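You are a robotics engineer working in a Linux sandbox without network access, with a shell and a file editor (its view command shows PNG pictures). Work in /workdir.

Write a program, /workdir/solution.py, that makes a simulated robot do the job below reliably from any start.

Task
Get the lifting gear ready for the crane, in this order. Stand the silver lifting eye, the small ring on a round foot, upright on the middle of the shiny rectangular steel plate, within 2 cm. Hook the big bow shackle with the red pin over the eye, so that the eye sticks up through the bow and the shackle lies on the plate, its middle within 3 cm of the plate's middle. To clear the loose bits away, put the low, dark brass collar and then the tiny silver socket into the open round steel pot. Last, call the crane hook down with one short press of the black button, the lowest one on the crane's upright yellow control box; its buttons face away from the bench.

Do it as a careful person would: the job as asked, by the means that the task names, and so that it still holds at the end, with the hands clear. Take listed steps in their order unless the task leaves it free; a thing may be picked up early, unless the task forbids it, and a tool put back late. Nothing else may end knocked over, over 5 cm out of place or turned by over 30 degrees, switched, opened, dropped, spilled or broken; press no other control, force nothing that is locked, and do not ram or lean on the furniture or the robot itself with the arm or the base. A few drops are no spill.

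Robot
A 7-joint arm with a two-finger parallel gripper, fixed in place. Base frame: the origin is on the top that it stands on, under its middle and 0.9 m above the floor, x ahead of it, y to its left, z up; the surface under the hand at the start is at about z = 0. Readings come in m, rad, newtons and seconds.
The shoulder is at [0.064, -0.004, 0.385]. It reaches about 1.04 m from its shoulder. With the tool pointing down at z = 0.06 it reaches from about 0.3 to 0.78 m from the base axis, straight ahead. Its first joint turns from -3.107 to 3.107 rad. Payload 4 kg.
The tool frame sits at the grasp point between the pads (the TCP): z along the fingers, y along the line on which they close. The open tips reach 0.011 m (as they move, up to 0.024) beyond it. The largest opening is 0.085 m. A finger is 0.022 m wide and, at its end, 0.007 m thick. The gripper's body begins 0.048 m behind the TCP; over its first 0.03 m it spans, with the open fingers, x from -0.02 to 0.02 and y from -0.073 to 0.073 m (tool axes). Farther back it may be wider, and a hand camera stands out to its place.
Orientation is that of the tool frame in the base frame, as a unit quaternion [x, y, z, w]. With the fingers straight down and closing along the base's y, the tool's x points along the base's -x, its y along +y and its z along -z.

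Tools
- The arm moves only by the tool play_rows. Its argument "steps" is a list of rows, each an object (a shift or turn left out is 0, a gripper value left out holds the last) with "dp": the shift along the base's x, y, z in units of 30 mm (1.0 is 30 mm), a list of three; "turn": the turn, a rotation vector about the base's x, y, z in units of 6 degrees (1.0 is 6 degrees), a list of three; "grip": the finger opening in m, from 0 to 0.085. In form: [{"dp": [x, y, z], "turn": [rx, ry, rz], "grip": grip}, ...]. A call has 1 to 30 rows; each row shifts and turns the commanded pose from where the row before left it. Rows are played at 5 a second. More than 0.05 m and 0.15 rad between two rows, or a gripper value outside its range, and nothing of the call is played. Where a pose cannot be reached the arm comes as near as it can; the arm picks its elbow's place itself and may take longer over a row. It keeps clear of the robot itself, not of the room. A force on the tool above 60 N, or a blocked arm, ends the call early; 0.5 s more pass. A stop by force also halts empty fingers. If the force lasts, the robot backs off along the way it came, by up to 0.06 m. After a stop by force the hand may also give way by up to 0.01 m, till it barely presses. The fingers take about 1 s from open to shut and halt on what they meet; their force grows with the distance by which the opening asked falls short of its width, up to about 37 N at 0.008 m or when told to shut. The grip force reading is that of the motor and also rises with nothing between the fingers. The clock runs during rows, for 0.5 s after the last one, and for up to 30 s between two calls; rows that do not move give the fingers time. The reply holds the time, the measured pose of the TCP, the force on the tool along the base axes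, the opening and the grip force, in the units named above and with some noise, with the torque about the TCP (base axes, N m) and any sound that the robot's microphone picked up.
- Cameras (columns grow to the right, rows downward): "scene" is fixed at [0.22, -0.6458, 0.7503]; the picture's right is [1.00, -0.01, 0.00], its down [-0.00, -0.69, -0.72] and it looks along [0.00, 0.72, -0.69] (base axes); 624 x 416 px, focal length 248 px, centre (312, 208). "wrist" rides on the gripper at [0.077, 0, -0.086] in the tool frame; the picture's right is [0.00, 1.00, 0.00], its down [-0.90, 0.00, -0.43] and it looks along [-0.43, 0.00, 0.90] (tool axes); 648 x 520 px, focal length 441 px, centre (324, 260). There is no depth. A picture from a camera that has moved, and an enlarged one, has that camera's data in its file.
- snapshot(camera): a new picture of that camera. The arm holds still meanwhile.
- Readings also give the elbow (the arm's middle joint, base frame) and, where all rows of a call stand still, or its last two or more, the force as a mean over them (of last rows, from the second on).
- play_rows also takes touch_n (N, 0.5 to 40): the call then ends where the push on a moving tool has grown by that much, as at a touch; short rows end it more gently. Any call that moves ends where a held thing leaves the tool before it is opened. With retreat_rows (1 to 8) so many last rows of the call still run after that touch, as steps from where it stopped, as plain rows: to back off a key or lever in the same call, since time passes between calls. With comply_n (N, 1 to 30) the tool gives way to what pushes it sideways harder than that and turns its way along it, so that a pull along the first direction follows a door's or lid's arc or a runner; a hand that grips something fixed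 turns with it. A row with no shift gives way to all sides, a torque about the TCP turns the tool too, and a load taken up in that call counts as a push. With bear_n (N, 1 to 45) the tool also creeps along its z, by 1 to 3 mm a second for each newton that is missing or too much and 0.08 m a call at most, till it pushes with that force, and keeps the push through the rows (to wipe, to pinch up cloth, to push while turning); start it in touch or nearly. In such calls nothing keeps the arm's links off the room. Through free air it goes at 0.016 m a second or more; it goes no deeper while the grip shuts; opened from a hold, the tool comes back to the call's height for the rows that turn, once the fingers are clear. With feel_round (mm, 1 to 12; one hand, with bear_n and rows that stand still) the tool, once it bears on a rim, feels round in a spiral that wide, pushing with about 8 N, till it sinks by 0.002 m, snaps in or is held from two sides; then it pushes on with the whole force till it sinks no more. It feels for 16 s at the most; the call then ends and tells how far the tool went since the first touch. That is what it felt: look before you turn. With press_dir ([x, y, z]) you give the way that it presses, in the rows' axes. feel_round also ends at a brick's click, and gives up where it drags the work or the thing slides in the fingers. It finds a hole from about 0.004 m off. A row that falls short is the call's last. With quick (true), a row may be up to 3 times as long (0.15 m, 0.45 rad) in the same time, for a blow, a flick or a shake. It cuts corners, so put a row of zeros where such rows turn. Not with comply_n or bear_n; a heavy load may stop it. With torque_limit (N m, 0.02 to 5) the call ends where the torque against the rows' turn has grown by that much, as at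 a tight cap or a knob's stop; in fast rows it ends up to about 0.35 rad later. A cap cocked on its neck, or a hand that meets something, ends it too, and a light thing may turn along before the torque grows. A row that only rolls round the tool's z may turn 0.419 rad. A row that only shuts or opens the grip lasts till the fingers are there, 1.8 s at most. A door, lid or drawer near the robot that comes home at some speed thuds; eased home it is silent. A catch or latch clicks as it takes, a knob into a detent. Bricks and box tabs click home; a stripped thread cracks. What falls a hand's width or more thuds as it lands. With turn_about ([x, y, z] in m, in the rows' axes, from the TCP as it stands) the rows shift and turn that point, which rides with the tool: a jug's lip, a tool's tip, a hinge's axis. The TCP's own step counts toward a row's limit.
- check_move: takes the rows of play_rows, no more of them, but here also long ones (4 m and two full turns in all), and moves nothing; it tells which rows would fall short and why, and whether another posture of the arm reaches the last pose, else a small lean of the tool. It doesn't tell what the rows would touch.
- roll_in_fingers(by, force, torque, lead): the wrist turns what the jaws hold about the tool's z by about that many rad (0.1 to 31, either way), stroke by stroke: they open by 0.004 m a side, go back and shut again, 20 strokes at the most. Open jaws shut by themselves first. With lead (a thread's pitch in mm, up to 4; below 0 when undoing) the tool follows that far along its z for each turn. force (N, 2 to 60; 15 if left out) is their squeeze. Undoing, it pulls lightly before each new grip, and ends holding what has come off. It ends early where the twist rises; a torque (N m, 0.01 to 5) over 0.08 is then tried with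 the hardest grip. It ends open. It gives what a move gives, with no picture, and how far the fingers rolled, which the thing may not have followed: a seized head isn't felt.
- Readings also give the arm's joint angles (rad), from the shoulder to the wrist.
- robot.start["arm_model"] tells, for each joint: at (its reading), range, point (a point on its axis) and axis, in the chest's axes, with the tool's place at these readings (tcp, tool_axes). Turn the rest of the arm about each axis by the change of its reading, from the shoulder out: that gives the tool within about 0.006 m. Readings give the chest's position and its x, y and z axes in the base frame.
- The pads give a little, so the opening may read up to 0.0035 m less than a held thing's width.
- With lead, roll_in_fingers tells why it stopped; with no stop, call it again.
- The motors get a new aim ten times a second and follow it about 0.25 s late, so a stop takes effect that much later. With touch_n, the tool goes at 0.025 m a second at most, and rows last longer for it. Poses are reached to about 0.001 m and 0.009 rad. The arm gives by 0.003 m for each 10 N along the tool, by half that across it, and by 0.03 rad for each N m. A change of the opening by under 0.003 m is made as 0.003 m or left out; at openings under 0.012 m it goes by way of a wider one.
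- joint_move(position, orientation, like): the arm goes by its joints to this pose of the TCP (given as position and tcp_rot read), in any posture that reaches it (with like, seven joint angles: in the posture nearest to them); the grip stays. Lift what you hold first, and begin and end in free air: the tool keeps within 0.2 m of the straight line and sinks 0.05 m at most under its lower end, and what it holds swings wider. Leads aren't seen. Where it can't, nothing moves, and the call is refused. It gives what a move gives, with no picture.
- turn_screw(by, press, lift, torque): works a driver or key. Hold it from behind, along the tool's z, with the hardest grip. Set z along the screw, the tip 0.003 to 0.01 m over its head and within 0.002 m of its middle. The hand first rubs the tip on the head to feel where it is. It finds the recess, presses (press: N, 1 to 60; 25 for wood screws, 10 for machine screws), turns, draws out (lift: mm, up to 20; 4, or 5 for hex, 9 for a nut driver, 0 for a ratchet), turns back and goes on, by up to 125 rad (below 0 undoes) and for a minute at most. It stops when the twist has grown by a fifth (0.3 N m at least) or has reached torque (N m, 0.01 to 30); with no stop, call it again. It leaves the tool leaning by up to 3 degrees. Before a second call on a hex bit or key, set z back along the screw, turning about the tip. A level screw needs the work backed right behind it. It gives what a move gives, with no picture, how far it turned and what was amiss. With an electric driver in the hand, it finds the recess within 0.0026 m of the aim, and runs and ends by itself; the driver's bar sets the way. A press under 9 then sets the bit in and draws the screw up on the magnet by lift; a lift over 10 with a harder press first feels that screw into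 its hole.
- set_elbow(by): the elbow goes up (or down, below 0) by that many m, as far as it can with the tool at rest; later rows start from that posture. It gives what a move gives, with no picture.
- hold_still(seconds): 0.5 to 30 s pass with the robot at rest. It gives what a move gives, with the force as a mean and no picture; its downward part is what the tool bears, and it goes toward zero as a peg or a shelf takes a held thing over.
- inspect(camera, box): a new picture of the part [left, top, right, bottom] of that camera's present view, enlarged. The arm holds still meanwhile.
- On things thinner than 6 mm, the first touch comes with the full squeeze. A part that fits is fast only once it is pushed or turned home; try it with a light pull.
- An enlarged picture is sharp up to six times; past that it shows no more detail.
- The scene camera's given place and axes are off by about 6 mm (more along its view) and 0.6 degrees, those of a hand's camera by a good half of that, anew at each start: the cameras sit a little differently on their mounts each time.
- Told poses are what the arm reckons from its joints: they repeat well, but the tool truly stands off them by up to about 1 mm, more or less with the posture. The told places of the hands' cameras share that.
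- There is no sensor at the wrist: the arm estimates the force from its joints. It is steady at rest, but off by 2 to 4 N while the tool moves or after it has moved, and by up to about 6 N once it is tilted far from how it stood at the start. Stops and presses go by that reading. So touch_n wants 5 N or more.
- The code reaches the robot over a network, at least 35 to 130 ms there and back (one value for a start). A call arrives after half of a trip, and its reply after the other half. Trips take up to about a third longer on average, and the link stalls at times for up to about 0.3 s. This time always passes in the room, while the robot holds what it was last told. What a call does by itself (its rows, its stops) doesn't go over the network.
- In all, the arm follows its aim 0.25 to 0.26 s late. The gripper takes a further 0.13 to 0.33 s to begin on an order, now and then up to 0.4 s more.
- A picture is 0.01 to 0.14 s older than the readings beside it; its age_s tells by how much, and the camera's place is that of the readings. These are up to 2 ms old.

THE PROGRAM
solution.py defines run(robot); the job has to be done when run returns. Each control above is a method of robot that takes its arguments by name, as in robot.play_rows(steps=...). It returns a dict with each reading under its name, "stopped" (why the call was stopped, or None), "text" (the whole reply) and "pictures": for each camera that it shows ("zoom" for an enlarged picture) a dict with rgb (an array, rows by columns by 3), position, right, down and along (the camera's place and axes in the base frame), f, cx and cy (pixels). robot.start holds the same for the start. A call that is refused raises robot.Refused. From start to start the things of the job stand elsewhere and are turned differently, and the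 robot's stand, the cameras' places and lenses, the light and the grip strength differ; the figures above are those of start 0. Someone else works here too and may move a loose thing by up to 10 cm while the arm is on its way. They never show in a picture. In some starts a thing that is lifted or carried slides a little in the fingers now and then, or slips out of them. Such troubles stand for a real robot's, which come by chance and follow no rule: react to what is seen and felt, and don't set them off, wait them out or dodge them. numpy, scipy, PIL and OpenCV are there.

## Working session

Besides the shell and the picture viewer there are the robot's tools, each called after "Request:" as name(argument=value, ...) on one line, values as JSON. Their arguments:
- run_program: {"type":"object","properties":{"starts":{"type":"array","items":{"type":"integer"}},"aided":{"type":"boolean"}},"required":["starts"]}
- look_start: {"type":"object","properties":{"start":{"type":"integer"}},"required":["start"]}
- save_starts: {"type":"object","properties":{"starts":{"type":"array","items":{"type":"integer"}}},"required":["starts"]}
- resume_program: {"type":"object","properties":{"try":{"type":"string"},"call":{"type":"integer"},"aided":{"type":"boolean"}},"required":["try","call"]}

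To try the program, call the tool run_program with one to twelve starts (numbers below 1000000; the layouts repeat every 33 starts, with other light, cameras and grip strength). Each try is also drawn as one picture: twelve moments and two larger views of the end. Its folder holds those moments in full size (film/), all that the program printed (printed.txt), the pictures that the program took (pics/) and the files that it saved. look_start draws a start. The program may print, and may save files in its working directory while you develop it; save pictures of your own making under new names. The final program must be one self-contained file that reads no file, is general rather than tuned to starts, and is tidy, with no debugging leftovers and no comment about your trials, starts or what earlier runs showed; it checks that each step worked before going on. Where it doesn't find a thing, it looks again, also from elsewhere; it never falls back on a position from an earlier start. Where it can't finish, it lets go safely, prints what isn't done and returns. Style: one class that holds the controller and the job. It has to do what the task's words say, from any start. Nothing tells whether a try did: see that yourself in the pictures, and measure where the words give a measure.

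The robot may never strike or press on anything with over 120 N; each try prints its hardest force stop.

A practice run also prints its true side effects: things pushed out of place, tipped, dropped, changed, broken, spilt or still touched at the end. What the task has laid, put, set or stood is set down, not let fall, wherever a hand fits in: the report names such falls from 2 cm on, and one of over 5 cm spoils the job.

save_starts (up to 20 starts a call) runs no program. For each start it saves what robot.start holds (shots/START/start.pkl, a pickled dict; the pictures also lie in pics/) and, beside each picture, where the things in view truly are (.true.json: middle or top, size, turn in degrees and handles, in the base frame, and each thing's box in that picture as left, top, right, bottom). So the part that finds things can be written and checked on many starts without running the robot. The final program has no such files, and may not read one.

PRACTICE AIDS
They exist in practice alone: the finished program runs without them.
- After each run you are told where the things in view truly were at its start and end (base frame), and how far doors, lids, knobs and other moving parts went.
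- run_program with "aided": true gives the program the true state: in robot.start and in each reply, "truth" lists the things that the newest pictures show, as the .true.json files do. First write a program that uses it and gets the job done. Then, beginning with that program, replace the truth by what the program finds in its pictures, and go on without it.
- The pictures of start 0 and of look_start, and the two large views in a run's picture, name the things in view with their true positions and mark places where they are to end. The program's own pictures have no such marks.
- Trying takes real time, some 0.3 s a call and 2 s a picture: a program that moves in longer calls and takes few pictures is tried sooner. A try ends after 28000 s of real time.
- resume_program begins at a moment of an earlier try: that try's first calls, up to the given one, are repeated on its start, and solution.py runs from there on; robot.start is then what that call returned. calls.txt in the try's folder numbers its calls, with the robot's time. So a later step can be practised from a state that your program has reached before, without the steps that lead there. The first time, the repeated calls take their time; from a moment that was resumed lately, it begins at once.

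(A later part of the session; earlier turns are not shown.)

```bash
cd /workdir && cat build.sh && wc -l dev/*.py && cat dev/p1_geometry.py
```

```text
#!/bin/bash
# build.sh [final]
cd /workdir/dev
if [ "$1" = final ]; then tail=p5_entry.py; else tail=wrap.py; fi
cat p1_geometry.py p2_models.py p2_vision.py p3_job.py p4_steps.py > ../core.py
cat ../core.py $tail > ../solution.py
cd .. && python -c "import ast;ast.parse(open('solution.py').read())" && wc -l solution.py
  110 dev/aid.py
  228 dev/p1_geometry.py
  168 dev/p2_models.py
  249 dev/p2_vision.py
  414 dev/p3_job.py
  396 dev/p4_steps.py
    4 dev/p5_entry.py
   32 dev/probe.py
   91 dev/wrap.py
 1692 total
"""Gets the lifting gear ready for the crane.

Things are found by fitting their outlines to camera pictures. Every hand pose and every
way between two poses is chosen for reach and for clearance from what has been seen.
Poses are 4 x 4 matrices in the base frame; lengths are in metres, angles in radians.
"""
from contextlib import suppress
from types import SimpleNamespace

import cv2
import numpy as np
from scipy.spatial.transform import Rotation

UP = np.array([0.0, 0.0, 1.0])
RANDOM = np.random.default_rng(0)
ROUNDS = 40

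# The arm and the hand.
SHOULDER = np.array([0.06, 0.0, 0.385])
WRIST_TO_TCP = 0.3095
WRIST_SPAN = (0.247, 0.715)
JOINT_MARGINS = np.array([0.1, 0.1, 0.1, 0.0, 0.15, 0.08, 0.15])
ARM_RADIUS = 0.06
CAMERA_PLACE = np.array([0.077, 0.0, -0.086])
CAMERA_AXES = np.array([[0.0, 1.0, 0.0], [-0.9025, 0.0, -0.4307], [-0.4307, 0.0, 0.9025]]).T
OPEN = 0.085
CARRY_HEIGHT = 0.04
POLAR_WEIGHTS = np.array([0.5, 1, 1, 0.12, 0.25, 0.25])
TUCKED = ([0.2, 0.12, -1, -0.2, -0.3], [0.4, 0.3, 1, 0.2, 0.3])
POLAR_SCATTER = np.array([0.35, 0.18, 0.12, 0.6, 0.45, 0.45])
ROW_SHIFT, ROW_TURN, ROWS_PER_CALL = 0.03, np.radians(6), 30


# ---------------------------------------------------------------- poses

def level(angle):
    """Level unit vectors that point at the given angles."""
    angle = np.asarray(angle, float)
    return np.stack([np.cos(angle), np.sin(angle), np.zeros_like(angle)], -1)


def bearing(vector):
    return np.arctan2(vector[..., 1], vector[..., 0])


def wrapped(angle, period=2 * np.pi):
    return (angle + period / 2) % period - period / 2


def length(vector):
    return np.sqrt(np.einsum('...i,...i', vector, vector))


def unit(vector):
    return vector / np.maximum(length(vector), 1e-9)[..., None]


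def rotation(vector):
    vector = np.array(vector, float)
    return Rotation.from_rotvec(vector.reshape(-1, 3)).as_matrix().reshape(vector.shape + (3,))


def pose(place, axes=np.eye(3)):
    place = np.asarray(place, float)
    result = np.zeros(np.broadcast_shapes(place.shape[:-1], axes.shape[:-2]) + (4, 4))
    result[..., :3, :3], result[..., :3, 3], result[..., 3, 3] = axes, place, 1
    return result


def upright(place, yaw):
    return pose(place, rotation(np.asarray(yaw, float)[..., None] * UP))


def place_of(frame):
    return frame[..., :3, 3]


def yaw_of(frame):
    return bearing(frame[..., :3, 0])


def carried(frame, points):
    """Points given in a frame, or in each of many frames, in the base frame."""
    points = np.asarray(points, float)
    if points.ndim == 1:
        return frame[..., :3, :3] @ points + place_of(frame)
    return points @ np.swapaxes(frame[..., :3, :3], -1, -2) + frame[..., None, :3, 3]


def shifted(frame, by):
    return pose(place_of(frame) + by, frame[..., :3, :3])


def about(point, turn):
    """The motion that turns by a rotation vector about a point."""
    return pose(point, rotation(turn)) @ pose(-np.asarray(point))


def angle_between(first, second):
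    return Rotation.from_matrix(first[:3, :3] @ second[:3, :3].T).magnitude()


def gap(first, second):
    """Level distance between two frames."""
    return length(place_of(first)[:2] - place_of(second)[:2])


def hand_axes(side, pitch, roll):
    """The camera stands out toward side; the fingers lean by pitch that way, by roll to its left."""
    ahead, left = level(side), level(side + np.pi / 2)
    lean = np.asarray(pitch)[..., None] * ahead + np.asarray(roll)[..., None] * left
    return rotation(np.cross(lean, UP)) @ np.stack([ahead, -left, np.zeros_like(ahead) - UP], -1)


def to_polar(hands):
    """Azimuth, radius, height, twist, outward lean and sideways lean of hand poses."""
    out, fingers = place_of(hands) - SHOULDER * [1, 1, 0], hands[..., :3, 2]
    azimuth = bearing(out)
    lean = unit(fingers * [1, 1, 0]) * np.arccos(np.clip(-fingers[..., 2:], -1, 1))
    side = yaw_of(rotation(-np.cross(lean, UP)) @ hands[..., :3, :3])
    return np.stack([azimuth, length(out[..., :2]), out[..., 2], wrapped(side - azimuth),
                     (lean * level(azimuth)).sum(-1), (lean * level(azimuth + np.pi / 2)).sum(-1)], -1)


def from_polar(polar):
    azimuth, radius, height, twist, outward, sideways = np.moveaxis(polar, -1, 0)
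    place = SHOULDER * [1, 1, 0] + level(azimuth) * radius[..., None] + UP * height[..., None]
    cos, sin = np.cos(twist), np.sin(twist)
    return pose(place, hand_axes(azimuth + twist, outward * cos + sideways * sin,
                                 sideways * cos - outward * sin))


def between(starts, ends, count):
    """Hand poses at even steps from each start (left out) to its end, both given in polar form."""
    share = np.linspace(0, 1, count + 1)[1:, None]
    return from_polar(starts[..., None, :] + share * (ends - starts)[..., None, :])


def straight(start, *goals, step=0.02):
    """The start, and poses at short steps along straight lines from it to each goal in turn."""
    hands = [start]
    for goal in goals:
        start = hands[-1]
        shift = place_of(goal) - place_of(start)
        turn = Rotation.from_matrix(goal[:3, :3] @ start[:3, :3].T).as_rotvec()
        share = np.linspace(0, 1, int(max(length(shift) / step, length(turn) / 0.08)) + 2)[1:, None]
        hands.extend(pose(place_of(start) + share * shift, rotation(share * turn) @ start[:3, :3]))
    return np.array(hands)


def search(cost, low, high, count=250, rounds=10):
    """Minimises a cost over a box of parameters by sampling ever closer around the best ones."""
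    low, high = np.array(low, float), np.array(high, float)
    pool = np.vstack([(low + high) / 2, RANDOM.uniform(low, high, (3 * count, len(low)))])
    values = cost(pool)
    for step in range(rounds):
        best = np.argsort(values)[:max(3, int(count * 0.12 * 0.75 ** step))]
        spread = (high - low) * 0.12 * 0.7 ** step
        fresh = pool[RANDOM.choice(best, count)] + RANDOM.normal(size=(count, len(low))) * spread
        fresh = np.clip(fresh, low, high)
        pool, values = np.vstack([pool[best], fresh]), np.hstack([values[best], cost(fresh)])
    return pool[np.argmin(values)]


# ---------------------------------------------------------------- the robot's body

def tip_depth(opening):
    """How far the finger tips reach beyond the TCP."""
    return np.interp(opening, [0, 0.034, 0.06, 0.076, OPEN], [0.024, 0.023, 0.019, 0.0145, 0.011])


def hand_balls(opening):
    """Balls (x, y, z, radius) that fill the hand, in the tool frame."""
    pad, tip = opening * 500, tip_depth(opening) * 1000
    joint = np.array([9, pad + 25, tip - 50, 6])
    knuckle = np.array([7, 60, -63 - 22 * opening / OPEN, 8])
    finger = [(7, pad + 4, tip - 4, 4), (6, pad + 7, tip - 13, 6), (6, pad + 7, tip - 28, 6),
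              (10, pad + 10, tip - 43, 8)]
    finger += [joint + share * (knuckle - joint) for share in (0, 0.2, 0.45, 1)]
    fingers = [np.array(finger) * [x, y, 1, 1] for x in (-1, 1) for y in (-1, 1)]
    body = [(0, -15, -68, 21), (0, 15, -68, 21), (0, 0, -110, 40), (0, 0, -160, 48), (0, 0, -210, 47),
            (0, 0, -260, 47), (0, 0, -310, 55), (83, 0, -99, 22), (52, 0, -118, 14), (-40, 0, -100, 22),
            (52, -25, -165, 24), (52, 25, -165, 24)]
    return np.vstack(fingers + [body]) / 1000


def arm_at(model, angles):
    """For each set of joint angles: the joints' places, their axes and the hand's pose."""
    frame, places, axes = pose(np.zeros((len(angles), 3)) + model.chest), [], []
    for point, axis, change in zip(model.points, model.axes, (angles - model.angles).T):
        places.append(carried(frame, point))
        axes.append(frame[:, :3, :3] @ axis)
        frame = frame @ about(point, change[:, None] * axis)
    return np.stack(places, 1), np.stack(axes, 1), frame @ model.hand


def postures(model, angles, hands):
    """The joint angles and places that the arm passes through when it follows each row of poses."""
    all_angles, all_places = [], []
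    places, axes, hand = arm_at(model, angles)
    for goal in np.moveaxis(hands, 1, 0):
        effect = np.concatenate([np.cross(axes, place_of(hand)[:, None] - places), axes], -1)
        turn = np.cross(hand[:, :3, :3], goal[:, :3, :3], axis=1).sum(-1) / 2
        error = np.concatenate([place_of(goal) - place_of(hand), turn], -1)[..., None]
        change = effect @ np.linalg.solve(np.swapaxes(effect, 1, 2) @ effect + 2e-5 * np.eye(6), error)
        angles = angles + np.clip(change[..., 0], -0.7, 0.7)
        places, axes, hand = arm_at(model, angles)
        all_angles.append(angles)
        all_places.append(places)
    return np.stack(all_angles, 1), np.stack(all_places, 1)


def block(frame, xs, ys, zs, rounding=0.0):
    """An upright obstacle with rounded corners, as a function that gives the distance from it."""
    middle = carried(frame, [np.mean(xs), np.mean(ys), np.mean(zs)])
    half = np.array([np.ptp(xs), np.ptp(ys), np.ptp(zs)]) / 2 - [rounding, rounding, 0]

    def distance(points):
        local = abs((points - middle) @ frame[:3, :3]) - half
        return joined(joined(local[..., 0], local[..., 1]) - rounding, local[..., 2])

    return distance


def joined(first, second):
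    """Signed distance from a body, given those from it in two directions at right angles."""
    outside = np.sqrt(np.maximum(first, 0) ** 2 + np.maximum(second, 0) ** 2)
    return outside + np.minimum(np.maximum(first, second), 0)
```

```bash
cd /workdir && cat dev/p3_job.py
```

```text
class LiftingGearJob:
    """The controller and the job. A setback raises RuntimeError; the job then goes on from what it sees."""

    def __init__(self, robot):
        self.robot = robot
        self.reply = self.hand = None
        self.held = None
        self.things = {}
        self.last_seen = {}
        self.upset = set()
        self.box = None
        self.box_doubt = 0.0
        self.crane = dict(CRANE)
        self.hook_called = False
        self.camera_error = np.eye(4)
        self.wood = None
        self.unswept = np.ones((len(CLUTTER_PROBES),) + GROUND.shape[:2], bool)
        self.clutter = None
        told = {key: np.array(value) for key, value in robot.start['arm_model'].items()}
        self.arm = SimpleNamespace(angles=told['at'], limits=told['range'].T, points=told['point'], axes=told['axis'],
                                   hand=pose(told['tcp'], told['tool_axes'].T), chest=robot.start['chest position'])
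        self.take_in(robot.start)

    # ------------------------------------------------------------ moving

    def take_in(self, reply):
        self.reply = reply
        self.hand = pose(reply['position'], Rotation.from_quat(reply['tcp_rot']).as_matrix())

    @property
    def opening(self):
        return self.reply['opening']

    @property
    def load(self):
        """Balls around what is held, in the tool frame."""
        points = carried(self.held.frame, THINGS[self.held.name].hull) if self.held else np.zeros((0, 3))
        return np.column_stack([points, np.full(len(points), 0.002)])

    def set_fingers(self, opening):
        self.take_in(self.robot.play_rows(steps=[{'grip': float(min(opening, OPEN))}]))

    def check_hold(self):
        if self.held and (self.opening < self.held.width / 2 or 'left the tool' in (self.reply['stopped'] or '')):
            raise RuntimeError(f'the {self.held.name} slipped out of the fingers')

    def play(self, hands, **options):
        """Plays the rows that lead from the first pose through the others, till one is stopped."""
        shifts = np.diff(place_of(hands), axis=0) / ROW_SHIFT
        axes = Rotation.from_matrix(hands[:, :3, :3])
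        turns = (axes[1:] * axes[:-1].inv()).as_rotvec() / ROW_TURN
        rows = [{'dp': shift.tolist(), 'turn': turn.tolist()} for shift, turn in zip(shifts, turns)]
        for first in range(0, len(rows), ROWS_PER_CALL):
            self.take_in(self.robot.play_rows(steps=rows[first:first + ROWS_PER_CALL], **options))
            self.check_hold()
            if self.reply['stopped']:
                break

    def follow(self, hands, **options):
        """Goes through some poses; returns whether a touch ended that early. From a hindrance it backs off."""
        hands = np.concatenate([[self.hand], hands])
        self.play(hands, **options)
        stopped = self.reply['stopped']
        if not stopped and (length(place_of(self.hand) - place_of(hands[-1])) > 0.01
                            or angle_between(self.hand, hands[-1]) > 0.05):
            stopped = 'the hand fell short'
            self.play(straight(hands[-1], self.hand))
        if stopped and 'touch_n' not in options:
            reached = length(place_of(hands) - place_of(self.hand)).argmin()
            self.play(straight(self.hand, *hands[max(reached - 4, 0):max(reached, 1)][::-1]))
            raise RuntimeError(stopped)
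        return bool(stopped)

    def slide(self, *goals, step=0.02, **options):
        """Moves in straight lines from goal to goal; returns whether a touch ended that early."""
        return self.follow(straight(self.hand, *goals, step=step)[1:], **options)

    def rooms(self, points, radii, skip=()):
        """How far sets of balls keep from each known obstacle, and from the low clutter on the bench."""
        distances = [block(np.eye(4), *extents)(points) for extents in STAND]
        if self.box is not None:
            distances += [block(self.box, *extents)(points) - self.box_doubt * (name == 'box')
                          for name, extents in self.crane.items() if name not in skip]
        for name, frame in self.things.items():
            if name not in skip:
                body = THINGS[name]
                extents = body.middle[:, None] + body.size[:, None] * [-0.5, 0.5] - [[0], [0], [0.001]]
                distances.append(block(frame, *extents, body.rounding)(points))
        low = np.ones(points.shape[:-1])
        if self.clutter is not None:
            layers = joined(sample(self.clutter, (points[..., :2] - GROUND[0, 0, :2]) / CELL),
                            points[..., 2:] - CLUTTER_TOPS)
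            distances, low = distances + [layers[..., -1]], layers[..., :-1].min(-1)
        return (np.array(distances) - radii).min(-1), (low - radii).min(-1)

    def strain(self, hands, angles, places, opening, skip=(), margin=0.02):
        """For each pose: how far it is out of reach or in collision, and how crowded it is."""
        bare_hand = hand_balls(opening)
        balls = np.vstack([bare_hand, self.load])
        shoulder, elbow, wrist = (places[..., joint, None, :] for joint in (1, 3, 5))
        shares = np.array([[0], [0.25], [0.5], [0.75]])
        points = np.concatenate([carried(hands, balls[:, :3]), elbow + shares * (wrist - elbow),
                                 elbow + 0.7 * shares[1:] * (shoulder - elbow)], -2)
        radii = np.concatenate([balls[:, 3], np.full(7, ARM_RADIUS)])
        span = length(place_of(hands) - WRIST_TO_TCP * hands[..., :3, 2] - SHOULDER)
        allowed = np.clip(angles, self.arm.limits[0] + JOINT_MARGINS, self.arm.limits[1] - JOINT_MARGINS)
        rooms, low_room = self.rooms(points, radii, skip)
        lowest = (points[..., :len(bare_hand), 2] - bare_hand[:, 3]).min(-1)
        excess = (abs(span - np.clip(span, *WRIST_SPAN)) + 0.1 * abs(angles - allowed).sum(-1)
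                  + np.maximum(0.001 - lowest, 0) + np.maximum(0.002 - rooms, 0).sum(0))
        crowding = (np.maximum(1 - rooms / margin, 0) ** 2).sum(0) + np.maximum(1 - low_room / margin, 0) ** 2
        stretch = (np.maximum(span - WRIST_SPAN[1] + 0.03, 0) / 0.025) ** 2
        return excess, crowding + stretch + 300 * np.maximum(0.002 - low_room, 0)

    def present(self):
        """The hand's pose in polar form, its twist counted as the wrist is wound, and the joint angles."""
        polar, angles = to_polar(self.hand), np.array(self.reply['joint angles'])
        wound = angles[2] * np.cos(angles[3]) + angles[4] * np.cos(angles[5]) + angles[6]
        polar[3] = wound + wrapped(polar[3] - wound)
        return polar, angles

    def choose(self, hands_for, low, high, wish, opening, skip=(), margin=0.02):
        """The parameters of the best among a family of moves, or None; hands_for lists each move's poses."""
        start, start_angles = self.present()

        def rate(parameters):
            hands = hands_for(parameters)
            first = to_polar(hands[:, 0])
            way = np.concatenate([between(start, first, 10), hands], 1)
            angles, places = postures(self.arm, np.tile(start_angles, (len(hands), 1)), way)
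            excess, crowding = self.strain(hands, angles[:, 10:], places[:, 10:], opening, skip, margin)
            effort = 0.25 * length((first - start) * POLAR_WEIGHTS)
            return 2000 * excess.max(-1) + crowding.max(-1) + effort + wish(parameters, hands), excess.max()

        for count in (250, 900):
            best = search(lambda parameters: rate(parameters)[0], low, high, count)
            if rate(best[None])[1] < 0.001:
                return SimpleNamespace(parameters=best, hands=hands_for(best[None])[0])
        return None

    def route(self, goal):
        """Corners, in polar form, of a clear way to a pose; None if none is found."""
        (start, angles), end = self.present(), to_polar(goal)
        angles = angles[None]
        stuck = self.strain(self.hand[None], angles, arm_at(self.arm, angles)[0], self.opening)[0][0]

        def legs(starts, ends, angles, pardon):
            hands = between(starts, ends, 24)
            angles, places = postures(self.arm, angles, hands)
            excess, crowding = self.strain(hands, angles, places, self.opening, margin=0.04)
            burden = 1 + 6 * crowding.mean(-1)
            if self.held:
                height = carried(hands, self.load[:, :3])[..., 2].min(-1)
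                burden += (6 * height + 300 * np.maximum(CARRY_HEIGHT - height, 0)).mean(-1)
            cost = (length((ends - starts) * POLAR_WEIGHTS) + 0.02) * burden
            clear = (excess.max(-1) < pardon + 0.0015) & (excess[:, -1] < 0.0015)
            return np.where(clear, cost, np.inf), angles[:, -1]

        ways, costs, straight = start[None, None], np.zeros(1), length((end - start) * POLAR_WEIGHTS)
        best, least = [start, end], legs(start[None], end[None], angles, stuck)[0][0]
        for corners in range(12):
            if least < (2 * straight + 0.4 * corners if corners else 1.3 * straight + 0.05):
                break
            parents = RANDOM.integers(len(ways), size=160)
            last = ways[parents, -1]
            scatter = RANDOM.normal(size=last.shape) * RANDOM.uniform(0.2, 1, (len(last), 1)) ** 2
            fresh = last + RANDOM.uniform(0, 1, (len(last), 1)) * (end - last) + scatter * POLAR_SCATTER
            if corners or not np.isfinite(least):
                fresh[::2, 1:] = RANDOM.uniform(*TUCKED, (len(last) // 2, 5))
                fresh[::2, 0] += RANDOM.normal(size=len(last) // 2) * 0.3
            cost, reached = legs(last, fresh, angles[parents], stuck if ways.shape[1] == 1 else 0)
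            keep = np.isfinite(cost)
            if keep.any():
                ways = np.concatenate([ways[parents], fresh[:, None]], 1)[keep]
                costs, angles = (costs[parents] + cost)[keep], reached[keep]
                totals = costs + legs(ways[:, -1], end[None], angles, 0)[0]
                if totals.min() < least:
                    best, least = [*ways[totals.argmin()], end], totals.min()
        return best if np.isfinite(least) else None

    def travel(self, goal):
        """Goes to a pose through free air; tells whether there was a way."""
        corners = self.route(goal)
        if corners is None:
            return False
        hands = np.concatenate([[self.hand]] + [between(*leg, 200) for leg in zip(corners, corners[1:])])
        axes = Rotation.from_matrix(hands[:, :3, :3])
        shift, turn = (0.02, 0.09) if self.held else (0.035, 0.125)
        covered = np.cumsum(np.maximum(length(np.diff(place_of(hands), axis=0)) / shift,
                                       (axes[1:] * axes[:-1].inv()).magnitude() / turn))
        paces = np.concatenate([[0.4], np.ones(int(covered[-1]) + 1), [0.4]]).cumsum()
        self.follow(hands[1:][np.searchsorted(covered, paces / paces[-1] * covered[-1] - 1e-9)])
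        return True

    def begin(self, move, purpose):
        """Goes to the first pose of a chosen move."""
        if move is None or not self.travel(move.hands[0]):
            raise RuntimeError(f'there is no clear way to {purpose}')

    # ------------------------------------------------------------ looking

    def take_picture(self, camera='wrist', part=None):
        """A new picture, or an enlarged part of one, with the robot's own fingers marked as hiding it."""
        reply = self.robot.inspect(camera=camera, box=part) if part else self.robot.snapshot(camera=camera)
        correction = self.hand @ self.camera_error @ np.linalg.inv(self.hand) if camera == 'wrist' else np.eye(4)
        picture = picture_from(reply['pictures']['zoom' if part else camera], correction)
        picture.camera = camera
        if self.wood is not None:
            for finger in np.swapaxes(hand_balls(self.opening)[:32].reshape(2, 2, 8, 4), 0, 1):
                for link in (finger[:, :3], finger[:, 2:5], finger[:, 4:]):
                    cover(picture, self.hand, link.reshape(-1, 4) + [0, 0, 0, 0.001])
        return picture

    def enlarged(self, picture, body, frame):
        pixels = pixels_of(picture, carried(frame, body.hull))
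        share = max(1.3 * (np.ptp(pixels, axis=0) / picture.size).max() + 0.06, 1 / 6)
        if share > 0.6:
            return picture
        half = share * picture.size / 2
        middle = np.clip((pixels.min(0) + pixels.max(0)) / 2, half, picture.size - half)
        return self.take_picture(picture.camera, [int(edge) for edge in (*(middle - half), *(middle + half))])

    def view(self, spot, distance, sight=-UP):
        """Brings the hand's camera to look at a spot, as nearly along sight as is safe; tells if it did."""
        ray = CAMERA_AXES @ unit(np.array([0, -0.1, 1]))

        def hands_for(parameters):
            axes = hand_axes(*parameters.T[:3])
            return pose(spot - (axes @ (CAMERA_PLACE + parameters[:, 3:] * ray)[..., None])[..., 0], axes)[:, None]

        def wish(parameters, hands):
            return (4 * (1 - hands[:, 0, :3, :3] @ ray @ sight) + abs(parameters[:, 3] / distance - 1)
                    + 0.2 * (parameters[:, 1:3] ** 2).sum(-1))

        move = self.choose(hands_for, [-4, -1.1, -1.1, 0.8 * distance], [4, 1.1, 1.1, 1.5 * distance],
                           wish, self.opening, margin=0.05)
        return move is not None and self.travel(move.hands[0])

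    def on_bench(self, places):
        return carried(np.linalg.inv(self.box), places)[..., 1] > BENCH_EDGE

    def floor_at(self, places, name):
        """The height of what the named thing would lie on at each place."""
        heights = np.zeros(places.shape[:-1])
        if name != 'plate' and 'plate' in self.things:
            local = abs(carried(np.linalg.inv(self.things['plate']), places))
            heights = heights + PLATE_TOP * (local < THINGS['plate'].size / 2)[..., :2].all(-1)
        if name != 'pot' and 'pot' in self.things:
            heights = heights + POT_FLOOR * (length((places - place_of(self.things['pot']))[..., :2]) < 0.04)
        return heights

    def bare_in(self, picture, wood, names):
        """Where a picture shows the bench's wood or one of the named things."""
        bare = stuffs(picture, wood)['wood']
        for name in names:
            body, frame = THINGS[name], self.things[name]
            if sample(picture.clear, pixels_of(picture, carried(frame, body.hull))).any():
                bare[silhouette(picture, body, frame, 0.007) & (picture.clear > 0)] = 1
        if self.held:
            bare[silhouette(picture, THINGS[self.held.name], self.hand @ self.held.frame, 0.005)] = 0
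        return bare

    def sweep(self, picture, bare, slack=0.0):
        """Notes as free the space through which a picture shows bare ground; wide clutter counts as tall."""
        for layer, height in zip(self.unswept, CLUTTER_PROBES):
            layer &= ~shrunk(sample(bare, pixels_of(picture, GROUND + height * UP)) > 0.5, slack / CELL)
        open_bench = self.on_bench(GROUND - 0.02 * self.box[:3, 1]) & (block(np.eye(4), *STAND[0])(GROUND) > 0.07)
        layers = list(np.logical_and.accumulate(self.unswept) & open_bench)
        layers = [np.uint8(layer) for layer in layers + [shrunk(layers[-1], 0.045 / CELL)]]
        self.clutter = np.dstack([np.clip(cv2.distanceTransform(1 - layer, cv2.DIST_L2, 3) - cv2.distanceTransform(
            layer, cv2.DIST_L2, 3), -4, 100) * CELL for layer in layers])

    def screens(self, name):
        """The meshes of things that may hide part of the named one."""
        frames = {**self.things, **({self.held.name: self.hand @ self.held.frame} if self.held else {})}
        return [carried(frame, THINGS[other].mesh) for other, frame in frames.items() if other not in (name, 'plate')]

    def confirm(self, picture, name, guess):
        """Fits a thing closely near a guessed pose, and notes it if it is there; one that was handled may lean."""
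        body, known = THINGS[name], self.things.get(name)
        if sample(picture.clear, pixels_of(picture, carried(guess, body.hull))).mean() < 0.15:
            return False
        close, turn = self.enlarged(picture, body, guess), 0.35 * (rest_of(body, guess).period > 0)

        def bettered(best, start, *play):
            trial = fit([close], body, start, play, 0.3 * body.step, 0.1 * body.step, screens=self.screens(name))
            return trial if trial[1] > best[1] + 0.06 else best

        best = guess, 0
        if guess is known:
            best = bettered(best, guess, 0.002, 0.002, 0, 0, 0, turn / 8)
        best = bettered(best, guess, 0.008, 0.008, 0, 0, 0, turn)
        if name in self.upset and best[1] < 0.65:
            best = bettered(best, best[0], 0.008, 0.008, 0.008, 0.25, 0.25, turn)
        frame, score = best
        if score < body.mark - BENEFIT_OF_DOUBT or not looks_right(close, self.wood, body, frame):
            return False
        if known is None or gap(known, frame) > 0.012:
            bare = self.bare_in(close, self.wood, set(self.things) - {name})
            if score < body.mark + max(leak(close, bare, body, frame) - LEAK_LIMIT, 0):
                return False
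        self.things[name] = frame
        return True

    def candidates(self, picture, name):
        """Poses at which a picture may show a thing, the likeliest first; one that was handled may lie on its side."""
        body, masks = THINGS[name], stuffs(picture, self.wood)
        axis = np.arange(-0.95, 0.95, body.step)
        places = np.stack(np.meshgrid(axis, axis, [0.0]), -1).reshape(-1, 3)
        places = places[self.on_bench(places) & (length(places) < 0.95)]
        places[:, 2] = self.floor_at(places, name)
        window = int(0.7 * body.size.max() * picture.focus / picture.place[2]) + 1
        unlike_wood = cv2.blur(masks['dark'] + masks['steel'], (window, window))
        places = places[sample(unlike_wood, pixels_of(picture, places + 0.7 * body.size[2] * UP)) > 0.04]
        bare, guesses = self.bare_in(picture, self.wood, set(self.things) - {name}), []
        for lying in body.rests if name in self.upset else body.rests[:1]:
            play = (body.step, body.step, 0, 0, 0, 4 * body.step / body.size.max() * (lying.period > 0))
            guesses += [fit([picture], body, guess, play, 0.4 * body.step, 0.001, screens=self.screens(name))
                        for guess in scan(picture, bare, body, lying, places)]
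        return [frame for frame, score in sorted(guesses, key=lambda guess: -guess[1])
                if score > 0.35 and looks_right(picture, self.wood, body, frame)
                and leak(picture, bare, body, frame) < 2 * LEAK_LIMIT]

    def see(self, *names, picture=None):
        """Looks for things from where the hand is, first where they were; returns those that it found."""
        picture = picture or self.take_picture()
        found = [name for name in names
                 if (name in self.things and self.confirm(picture, name, self.things[name]))
                 or any(self.confirm(picture, name, guess) for guess in self.candidates(picture, name)[:5])]
        self.sweep(picture, self.bare_in(picture, self.wood, self.things))
        return found

    def seek(self, names, around):
        """Looks over the bench, outward from a place and from several heights, till the things are found."""
        cells = GROUND[::5, ::5].reshape(-1, 3)
        cells = cells[self.on_bench(cells) & (abs(length(cells) - 0.55) < 0.35)]
        for distance, views in ((0.3, 2 * (set(names) <= self.upset)), (0.45, 10), (0.33, 16)):
            unseen = cells[np.argsort(length(cells - around))]
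            for _ in range(views):
                missing = [name for name in names if name not in self.things]
                if not missing or not len(unseen):
                    break
                nearest = length(unseen - unseen[0])
                shown = nearest < 0.1 * distance
                if self.view(unseen[nearest < 0.45 * distance].mean(0), distance):
                    picture = self.take_picture()
                    self.see(*missing, picture=picture)
                    inner = np.uint8(shrunk(np.pad(picture.clear[1:-1, 1:-1], 1), 45))
                    shown |= sample(inner, pixels_of(picture, unseen + 0.03 * UP)) > 0
                unseen = unseen[~shown]
            if views:
                self.upset |= set(names) - set(self.things)
        for name in names:
            if name not in self.things:
                raise RuntimeError(f'the {name} is not to be seen')

    def forget(self, name):
        self.last_seen[name] = place_of(self.things.pop(name))

    def look_at(self, name, *others):
        """Finds a thing's pose from close above, seeking it where it has gone; others near it are checked too."""
        for _ in range(4):
            if name not in self.things:
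                self.seek([name], self.last_seen.get(name, place_of(self.hand)))
            before, others = self.things[name], [other for other in others if other in self.things]
            self.view(carried(before, THINGS[name].middle), 0.2 + 0.7 * max(THINGS[name].size.max(), 0.1))
            found = self.see(name, *others)
            if name not in found:
                self.forget(name)
            elif gap(before, self.things[name]) < 0.03:
                return found
        raise RuntimeError(f'the {name} could not be made out')

    def sight_box(self, picture, doubt):
        """Corrects the control box's frame from a picture; tells whether the box was made out."""
        play = doubt, doubt, 0, 0, 0, 0.04 * (picture.camera == 'wrist')
        frame, score = fit([self.enlarged(picture, BOX, self.box)], BOX, self.box, play, 0.002 + doubt / 12, 0.0012)
        if score > 0.4:
            self.box = frame
        return score > 0.4

    def get_bearings(self):
        """Draws the hand in, calibrates its camera on the pads, and finds the crane's box and the bench."""
        self.set_fingers(OPEN)
        picture = self.take_picture()
        pads, score = fit([picture], PADS, self.hand, (0.014, 0.014, 0.014, 0.004, 0.004, 0.01), 0.001, 0.0003,
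                          picture.axes)
        if score > 0.5:
            self.camera_error = np.linalg.inv(pads) @ self.hand
        scenes = [self.take_picture('scene')]
        for azimuth in (to_polar(self.hand)[0], 0, 0.8, -0.8):
            now = to_polar(self.hand)
            self.slide(*between(now, np.array([azimuth, 0.3, 0.29, *now[3:]]), 8), touch_n=15)
            scenes.append(self.take_picture('scene'))
            self.box = box_in(scenes[-1])
            if self.box is not None and self.sight_box(scenes[-1], 0.05):
                break
        else:
            raise RuntimeError('the control box is not to be seen')
        for scene in scenes:
            self.sweep(scene, self.bare_in(scene, wood_colour(scene), ()), 0.025)
        self.box_doubt = 0.05
        ahead = SHOULDER * [1, 1, 0] + 0.4 * self.box[:3, 0]
        self.view(ahead, 0.45)
        self.wood = wood_colour(self.take_picture())
        for turn in (0, 0.4, -0.4):
            middle = carried(self.box, BOX.middle + 0.05 * UP)
            if (self.view(middle, 0.4, unit(level(bearing(middle) + turn) - 0.6 * UP))
                    and self.sight_box(self.take_picture(), 0.06)):
                self.box_doubt = 0.0
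                break
        self.seek(list(THINGS), ahead)
```

```bash
cd /workdir && cat dev/p4_steps.py dev/p5_entry.py
```

```text
    # ------------------------------------------------------------ taking and setting down

    def plan_grasp(self, name, grips):
        """The pose to look from, the poses on the way in and the grasp itself, by one of the grips."""
        frame, first = self.things[name], grips[0]
        base = frame @ np.linalg.inv(rest_of(THINGS[name], frame).frame)
        aim = -frame[:3, 2] if name in ('eye', 'shackle') else -UP
        tips, floor = hand_balls(first.width)[:32:8], self.floor_at(place_of(base), name)
        spots, sides = np.array([each.spot for each in grips]), np.array([each.side for each in grips])

        def hands_for(parameters):
            which = parameters[:, 3].astype(int)
            axes = hand_axes(sides[which] + parameters[:, 0], parameters[:, 1], parameters[:, 2])
            grasp = base @ pose(spots[which] - axes[..., 2] * (tip_depth(first.width) - first.depth), axes)
            lowest = (carried(grasp, tips[:, :3])[..., 2] - tips[:, 3]).min(-1, keepdims=True)
            grasp = shifted(grasp, np.maximum(floor + 0.002 - lowest, 0) * UP)
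            return np.stack([shifted(grasp, (0.7 * UP - 0.3 * grasp[:, :3, 2]) * rise)
                             for rise in (0.095, 0.05, 0.02, 0)], 1)

        def wish(parameters, hands):
            slant = np.arccos(np.clip(hands[:, -1, :3, 2] @ aim, -1, 1))
            return 2 * (slant / first.lean) ** 2 + 100 * parameters[:, 2] ** 2 + 100 * (
                first.twist < 1) * parameters[:, 0] ** 2

        play = np.array([first.twist, first.lean, 0.05])
        skip = [name] + [other for other in ('eye', 'shackle')
                         if other in self.things and gap(self.things[other], frame) < 0.03]
        return self.choose(hands_for, [*-play, 0], [*play, len(grips) - 1e-6], wish, first.opening, skip)

    def close_in(self, name, grips):
        """Brings the open fingers just over a thing; returns the grip and its poses, or None if the thing moved."""
        planned_for = self.things[name]
        move = self.plan_grasp(name, grips)
        self.begin(move, f'take the {name}')
        chosen, hands = grips[int(move.parameters[3])], move.hands
        for stage in (0, 1):
            if not self.see(name):
                self.look_at(name)
                return None
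            if gap(planned_for, self.things[name]) > 0.006 or angle_between(planned_for, self.things[name]) > 0.15:
                return None
            hands = self.things[name] @ np.linalg.inv(planned_for) @ move.hands
            if stage == 0:
                self.set_fingers(chosen.opening)
                self.slide(hands[1])
        return chosen, hands

    def grasp(self, name, grips=None):
        """Closes the fingers on a thing, after a last look at it; returns the poses of the way back."""
        for _ in range(5):
            self.set_fingers(OPEN)
            ready = self.close_in(name, grips or rest_of(THINGS[name], self.things[name]).grips)
            if ready:
                break
        else:
            raise RuntimeError(f'the {name} does not keep still')
        frame, (chosen, (over, near, _, closed)) = self.things[name], ready
        waist = -0.008 * frame[:3, 0] * (chosen.width > 0.07)
        self.upset.add(name)
        self.slide(shifted(near, waist), shifted(closed, waist), closed, touch_n=10)
        if length(place_of(self.hand) - place_of(closed)) < 0.004:
            self.set_fingers(0)
        if abs(self.opening - chosen.width) > chosen.slack:
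            self.set_fingers(chosen.opening)
            self.slide(shifted(near, waist), over)
            raise RuntimeError(f'the fingers missed the {name}')
        self.held = SimpleNamespace(name=name, frame=np.linalg.inv(self.hand) @ frame, width=self.opening)
        self.forget(name)
        return near, over

    def pick(self, name):
        self.slide(*self.grasp(name), step=0.012)
        self.inspect_load()

    def inspect_load(self):
        """Checks the hold; the heavy shackle may droop between the pads, so its pose is found anew."""
        self.check_hold()
        if self.held.name != 'shackle':
            return
        body, frame = THINGS['shackle'], self.hand @ self.held.frame
        close = self.enlarged(self.take_picture(), body, frame)
        (_, before), (frame, score) = (
            fit([close], body, frame, play, 0.35 * body.step, 0.1 * body.step, self.hand[:3, :3])
            for play in ((0.001, 0.0005, 0.001, 0, 0, 0), (0.008, 0.0005, 0.012, 0, 0.35, 0)))
        if score > max(0.45, before + 0.08):
            self.held.frame = np.linalg.inv(self.hand) @ frame

    def settled(self):
        """The load's pose in the hand once it rests: the heavy shackle then swings level between the pads."""
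        if self.held.name != 'shackle':
            return self.held.frame
        return about(SHACKLE_PIVOT, [0, np.arcsin(self.held.frame[2, 0]), 0]) @ self.held.frame

    def bring(self, target, plan):
        """Carries the load over its target, till a look from there bears the plan out; returns its poses."""
        for _ in range(5):
            planned_for, held = self.things[target], self.settled()
            move = plan()
            self.begin(move, f'bring the {self.held.name} to the {target}')
            self.inspect_load()
            if not self.see(target):
                self.look_at(target)
                self.begin(move, f'bring the {self.held.name} to the {target}')
            if gap(planned_for, self.things[target]) < 0.008 and angle_between(held, self.settled()) < 0.1:
                return self.corrected(move.hands, target, planned_for, held)
        raise RuntimeError(f'the {target} does not keep still')

    def corrected(self, hands, target, planned_for, held):
        """Planned poses, shifted by what the target and the load in the fingers have moved since."""
        slid = hands[-1, :3, :3] @ (place_of(self.settled()) - place_of(held))
        return shifted(hands, (place_of(self.things[target]) - place_of(planned_for)) * [1, 1, 0] - slid)

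    def plan_setting(self, goals, play, rise, wish, skip=(), spot=np.zeros(3)):
        """Poses over one of the goals for the load, which may be turned about a spot; the last is 1 cm over it."""
        in_hand = np.linalg.inv(self.settled())

        def hands_for(parameters):
            turn = about(spot, parameters[:, 2:3] * UP) @ about(spot, parameters[:, :3] * [1, 1, 0])
            there = goals[parameters[:, 3].astype(int)] @ turn @ in_hand
            return np.stack([shifted(there, height * UP) for height in (rise, rise / 2, 0.01)], 1)

        return self.choose(hands_for, [*-np.array(play), 0], [*play, len(goals) - 1e-6],
                           lambda parameters, hands: wish(parameters), min(self.opening + 0.025, OPEN), skip)

    def lower(self, *hands):
        """Lowers the load through planned poses and on till it rests; returns how much too high it did."""
        force, last = 15 if self.held.name == 'shackle' else 7, hands[-1]
        if not self.slide(*hands, step=0.008, touch_n=force):
            self.slide(shifted(last, -0.018 * UP), step=0.002, touch_n=force)
        return self.hand[2, 3] - last[2, 3] + 0.01

    def let_go(self, spare, *way_out):
        """Opens the fingers by spare and leaves; the load is noted as lying where it was let go."""
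        name, frame = self.held.name, self.hand @ self.settled()
        self.held = None
        self.things[name] = laid(THINGS[name], frame, self.floor_at(place_of(frame), name))
        self.set_fingers(self.opening + spare)
        self.slide(*way_out)

    def put_aside(self):
        """Sets the load down on a free part of the bench."""
        name = self.held.name
        places = GROUND[::6, ::6].reshape(-1, 3)
        places = places[self.on_bench(places - 0.08 * self.box[:3, 1])]
        distances = length(places - place_of(self.hand))
        places, distances = places[np.argsort(distances)[:200]], np.sort(distances)[:200]
        below = laid(THINGS[name], self.hand @ self.settled(), 0)
        goals = shifted(below, places - place_of(below) * [1, 1, 0])
        move = self.plan_setting(goals, (0.01, 0.01, 0.01), 0.08,
                                 lambda parameters: 3 * distances[parameters[:, 3].astype(int)])
        self.begin(move, f'set the {name} down')
        self.lower(move.hands[-1])
        self.let_go(0.025, move.hands[0])

    def recover(self):
        """Empties the hand after a setback, and raises it."""
        self.take_in(self.robot.hold_still(seconds=1))
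        if self.held and self.opening > self.held.width / 2:
            self.slide(shifted(self.hand, max(0.13 - self.hand[2, 3], 0) * UP), step=0.012)
            self.put_aside()
        elif self.held:
            self.last_seen[self.held.name], self.held = place_of(self.hand), None
            self.slide(shifted(self.hand, max(0.13 - self.hand[2, 3], 0) * UP))

    # ------------------------------------------------------------ the steps of the job

    def eye_stands(self):
        eye, plate = self.things.get('eye'), self.things.get('plate')
        if eye is None or plate is None:
            return False
        ringed = 'shackle' in self.things and gap(self.things['shackle'], eye) < 0.03
        return eye[2, 2] > 0.97 and gap(eye, plate) < (0.017 if ringed else 0.012)

    def stand_eye(self):
        self.look_at('plate')
        if 'shackle' in self.things and gap(self.things['shackle'], self.things['plate']) < 0.09:
            self.pick('shackle')
            self.put_aside()
        self.look_at('eye')
        self.pick('eye')

        def wish(parameters):
            return 40 * (parameters[:, :2] ** 2).sum(-1) + 3 * parameters[:, 2] ** 2 + 5 * (abs(parameters[:, 2]) > 0.3)

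        hands = self.bring('plate', lambda: self.plan_setting(
            self.things['plate'] @ upright([0, 0, PLATE_TOP], [0, np.pi]), (0.45, 0.45, 1.6), 0.12, wish))
        self.lower(hands[-1])
        self.let_go(0.03, hands[0])
        self.set_fingers(OPEN)
        self.look_at('eye', 'plate')

    def shackle_hooked(self):
        if not self.eye_stands() or 'shackle' not in self.things:
            return False
        shackle = self.things['shackle']
        eye = carried(np.linalg.inv(shackle), place_of(self.things['eye']))
        return length(eye - EYE_IN_BOW) < 0.015 and shackle[2, 2] > 0.99 and gap(shackle, self.things['plate']) < 0.028

    def draw_out_shackle(self):
        """Slides the shackle along the bench to where there is room for the arm and the open hand around it."""
        frame, body, play = self.things['shackle'], THINGS['shackle'], np.array([0.2, 0.2, 0.8])
        proper = frame @ pose(body.rests[0].grips[0].spot + 0.008 * UP, hand_axes(0, 0, 0))

        def motions(parameters):
            return shifted(about(place_of(frame), parameters[:, 2:] * UP), parameters * [1, 1, 0])

        def grasps_for(parameters):
            return np.stack([shifted(motions(parameters) @ proper, rise * UP) for rise in (0.095, 0)], 1)

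        def wish(parameters, _):
            rooms, low_room = self.rooms(carried(motions(parameters) @ frame, body.hull), 0, ['shackle'])
            return (300 * np.maximum(0.015 - np.minimum(rooms.min(0), low_room), 0)
                    + 10 * length(parameters[:, :2]) + parameters[:, 2] ** 2)

        aim = self.choose(grasps_for, -play, play, wish, OPEN, ['shackle'], margin=0.035)
        if aim is None:
            raise RuntimeError('there is no room to take the shackle')
        way_back = np.array(self.grasp('shackle', DRAG_GRIPS))
        start = self.hand

        def hands_for(parameters):
            return np.stack([shifted(motions(share * parameters) @ start, 0.006 * UP)
                             for share in (0.25, 0.5, 0.75, 1)], 1)

        move = self.choose(hands_for, -play, play, lambda parameters, _: length(
            (parameters - aim.parameters) * [100, 100, 10]), self.opening)
        if move is not None:
            self.slide(*shifted(move.hands, -0.005 * UP), step=0.008, touch_n=25)
        self.let_go(0.02, *(self.hand @ np.linalg.inv(start) @ way_back))
        self.set_fingers(OPEN)

    def hook_shackle(self):
        if abs(wrapped(yaw_of(self.things['eye']) - yaw_of(self.things['plate']), np.pi)) > 0.45:
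            return self.stand_eye()
        self.look_at('shackle')
        if self.plan_grasp('shackle', THINGS['shackle'].rests[0].grips) is None:
            return self.draw_out_shackle()
        self.pick('shackle')

        def plan():
            eye = self.things['eye']
            if not self.eye_stands():
                raise RuntimeError('the eye no longer stands on the plate')
            goals = upright(place_of(eye), yaw_of(eye) + np.array([0, np.pi])) @ pose(-EYE_IN_BOW)
            return self.plan_setting(goals, (0.03, 0.1, 0.25), 0.1, lambda parameters: parameters[:, :3] ** 2 @ [200, 60, 10],
                                     ['plate', 'eye'], EYE_IN_BOW)

        hands = self.bring('eye', plan)
        for _ in range(3):
            self.slide(shifted(hands[-1], 0.06 * UP), step=0.01)
            planned_for, held = self.things['eye'], self.settled()
            self.inspect_load()
            if self.confirm(self.take_picture(), 'eye', planned_for):
                hands = self.corrected(hands, 'eye', planned_for, held)
            droop = abs(np.arcsin(self.held.frame[2, 0]))
            ahead = (0.005 + 0.02 * droop) * (hands[-1] @ self.settled())[:3, 0]
            self.slide(shifted(hands[-1], ahead + 0.06 * UP))
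            if self.lower(shifted(hands[-1], ahead + 0.012 * UP), hands[-1]) < 0.006:
                break
        else:
            raise RuntimeError('the shackle does not go down over the eye')
        self.let_go(OPEN, hands[0])
        self.check_plate()

    def check_plate(self):
        if 'eye' not in self.look_at('shackle', 'eye', 'plate'):
            self.look_at('eye', 'plate')

    def in_pot(self, name):
        return name in self.things and 'pot' in self.things and gap(self.things[name], self.things['pot']) < 0.04

    def plan_release(self):
        """Poses on the way into the pot, ending where the load is as low as the hand can bring it."""
        middle, opening, load = place_of(self.things['pot']), self.opening + 0.006, self.load
        balls = np.vstack([hand_balls(opening), load])
        centre = carried(self.held.frame, THINGS[self.held.name].middle)
        inside = [name for name in ('collar', 'socket') if self.in_pot(name)]
        neighbour = place_of(self.things[inside[0]]) - middle if inside else np.zeros(3)

        def hands_for(parameters):
            axes = hand_axes(*parameters.T[:3])
            there = pose(middle + parameters[:, 3:] - axes @ centre, axes)
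            return np.stack([shifted(there, UP * up - axes[..., 2] * out) for out, up in (
                (0.07, 0.06), (0.07, 0), (0.055, 0), (0.04, 0), (0.025, 0), (0.012, 0), (0, 0))], 1)

        def room(hands):
            points = carried(hands, balls[:, :3]) - middle
            wall = np.interp(points[..., 2], *POT_WALL) - length(points[..., :2])
            return (joined(wall, points[..., 2] - POT_WALL[0][-1]) - balls[:, 3]).min((-2, -1))

        def wish(parameters, hands):
            fall = carried(hands[:, -1], load[:, :3])[..., 2].min(-1) - POT_FLOOR
            apart = length(parameters[:, 3:5] - neighbour[:2])
            return (3000 * np.maximum(0.003 - room(hands), 0) + 300 * abs(fall) + (parameters[:, 1:3] ** 2).sum(-1)
                    + 120 * np.maximum((0.031 if inside else 0.014) - apart, 0))

        move = self.choose(hands_for, [-4, -0.8, -0.8, -0.025, -0.025, 0.015], [4, 0.8, 0.8, 0.025, 0.025, 0.06],
                           wish, opening, ['pot'] + inside)
        return move if move and room(move.hands) > 0 else None

    def put_in_pot(self, name):
        self.look_at('pot')
        if name not in self.things and self.see(name) and self.in_pot(name):
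            return
        self.look_at(name)
        self.pick(name)
        hands = self.bring('pot', self.plan_release)
        self.slide(hands[1], step=0.012)
        self.slide(hands[-1], step=0.005, touch_n=6)
        if place_of(self.hand @ self.held.frame)[2] > 0.06:
            raise RuntimeError(f'the {name} does not go into the pot')
        self.let_go(0.006, hands[1], hands[0])
        self.set_fingers(OPEN)
        self.look_at('pot', name)

    def plan_press(self):
        """Poses from which the corner of the shut fingers comes straight onto the black button."""
        inward, spot = self.box[:3, 1], carried(self.box, BUTTON)

        def hands_for(parameters):
            axes = hand_axes(*parameters.T)
            corner = np.clip(3 * inward @ axes, -1, 1) * [0.009, 0.005, 0] + [0, 0, 0.0225]
            touching = pose(spot - (axes @ corner[..., None])[..., 0], axes)
            return np.stack([shifted(touching, -inward * out - axes[..., 2] * back)
                             for out, back in ((0.05, 0.06), (0.01, 0), (-0.003, 0))], 1)

        def wish(parameters, hands):
            return -3 * hands[:, 0, :3, 2] @ inward + 0.3 * hands[:, 0, :3, 0] @ inward

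        side = bearing(-inward)
        return self.choose(hands_for, [side - 2, -1.3, -1.3], [side + 2, 1.3, 1.3], wish, 0, ['button', 'box'])

    def call_hook(self):
        self.look_at('plate')
        self.check_plate()
        if not self.shackle_hooked():
            return
        for outward in (0.5, 0.9, 0.2):
            sight = self.box[:3, :3] @ unit(np.array([1, outward, -0.4]))
            if self.view(carried(self.box, BUTTON + 0.03 * UP), 0.25, sight):
                picture = self.take_picture()
                if self.sight_box(picture, 0.01):
                    keys = pixels_of(picture, carried(self.box, [BUTTON, WHITE_BUTTON]))
                    black, white = sample(picture.colours, keys)[:, 2]
                    if black < white - 0.5:
                        break
        else:
            raise RuntimeError('the black button is not to be seen')
        self.set_fingers(0)
        self.crane['hook'] = LOWERED_HOOK
        move, inward = self.plan_press(), self.box[:3, 1]
        self.begin(move, 'press the black button')
        self.slide(move.hands[1], step=0.012)
        depths = np.array([0, 0.005, 0.01, 0.015, 0.02, 0.005, -0.005])
        self.play(shifted(self.hand, depths[:, None] * inward), touch_n=15, retreat_rows=2)
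        self.hook_called = 'click' in str(self.reply.get('heard'))
        self.slide(move.hands[0])

    def steps(self):
        """The steps in their order: what each is called, whether it is done, and how it is done."""
        return [('stand the eye on the plate', self.eye_stands(), self.stand_eye),
                ('hook the shackle over the eye', self.shackle_hooked(), self.hook_shackle),
                ('put the collar into the pot', self.in_pot('collar'), lambda: self.put_in_pot('collar')),
                ('put the socket into the pot', self.in_pot('socket'), lambda: self.put_in_pot('socket')),
                ('call the hook down', self.hook_called, self.call_hook)]

    def give_up(self, reason):
        """Empties the hand, right below it if there is no other way, and tells what is left to do."""
        with suppress(RuntimeError, self.robot.Refused):
            self.recover()
        with suppress(RuntimeError, self.robot.Refused):
            if self.held:
                over = self.hand
                self.lower(shifted(over, (0.01 - place_of(over @ self.settled())[2]) * UP))
                self.let_go(0.025, over)
        for title, done, _ in self.steps():
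            if not done:
                print(f'Not done: {title} ({reason})')

    def run(self):
        setback, reason = False, 'the steps before it did not hold'
        for _ in range(ROUNDS):
            try:
                if setback:
                    self.recover()
                if self.wood is None:
                    self.get_bearings()
                left = [do for _, done, do in self.steps() if not done]
                if not left:
                    return
                left[0]()
                setback = False
            except (RuntimeError, self.robot.Refused) as error:
                setback, reason = True, error
        self.give_up(reason)


def run(robot):
    LiftingGearJob(robot).run()
```

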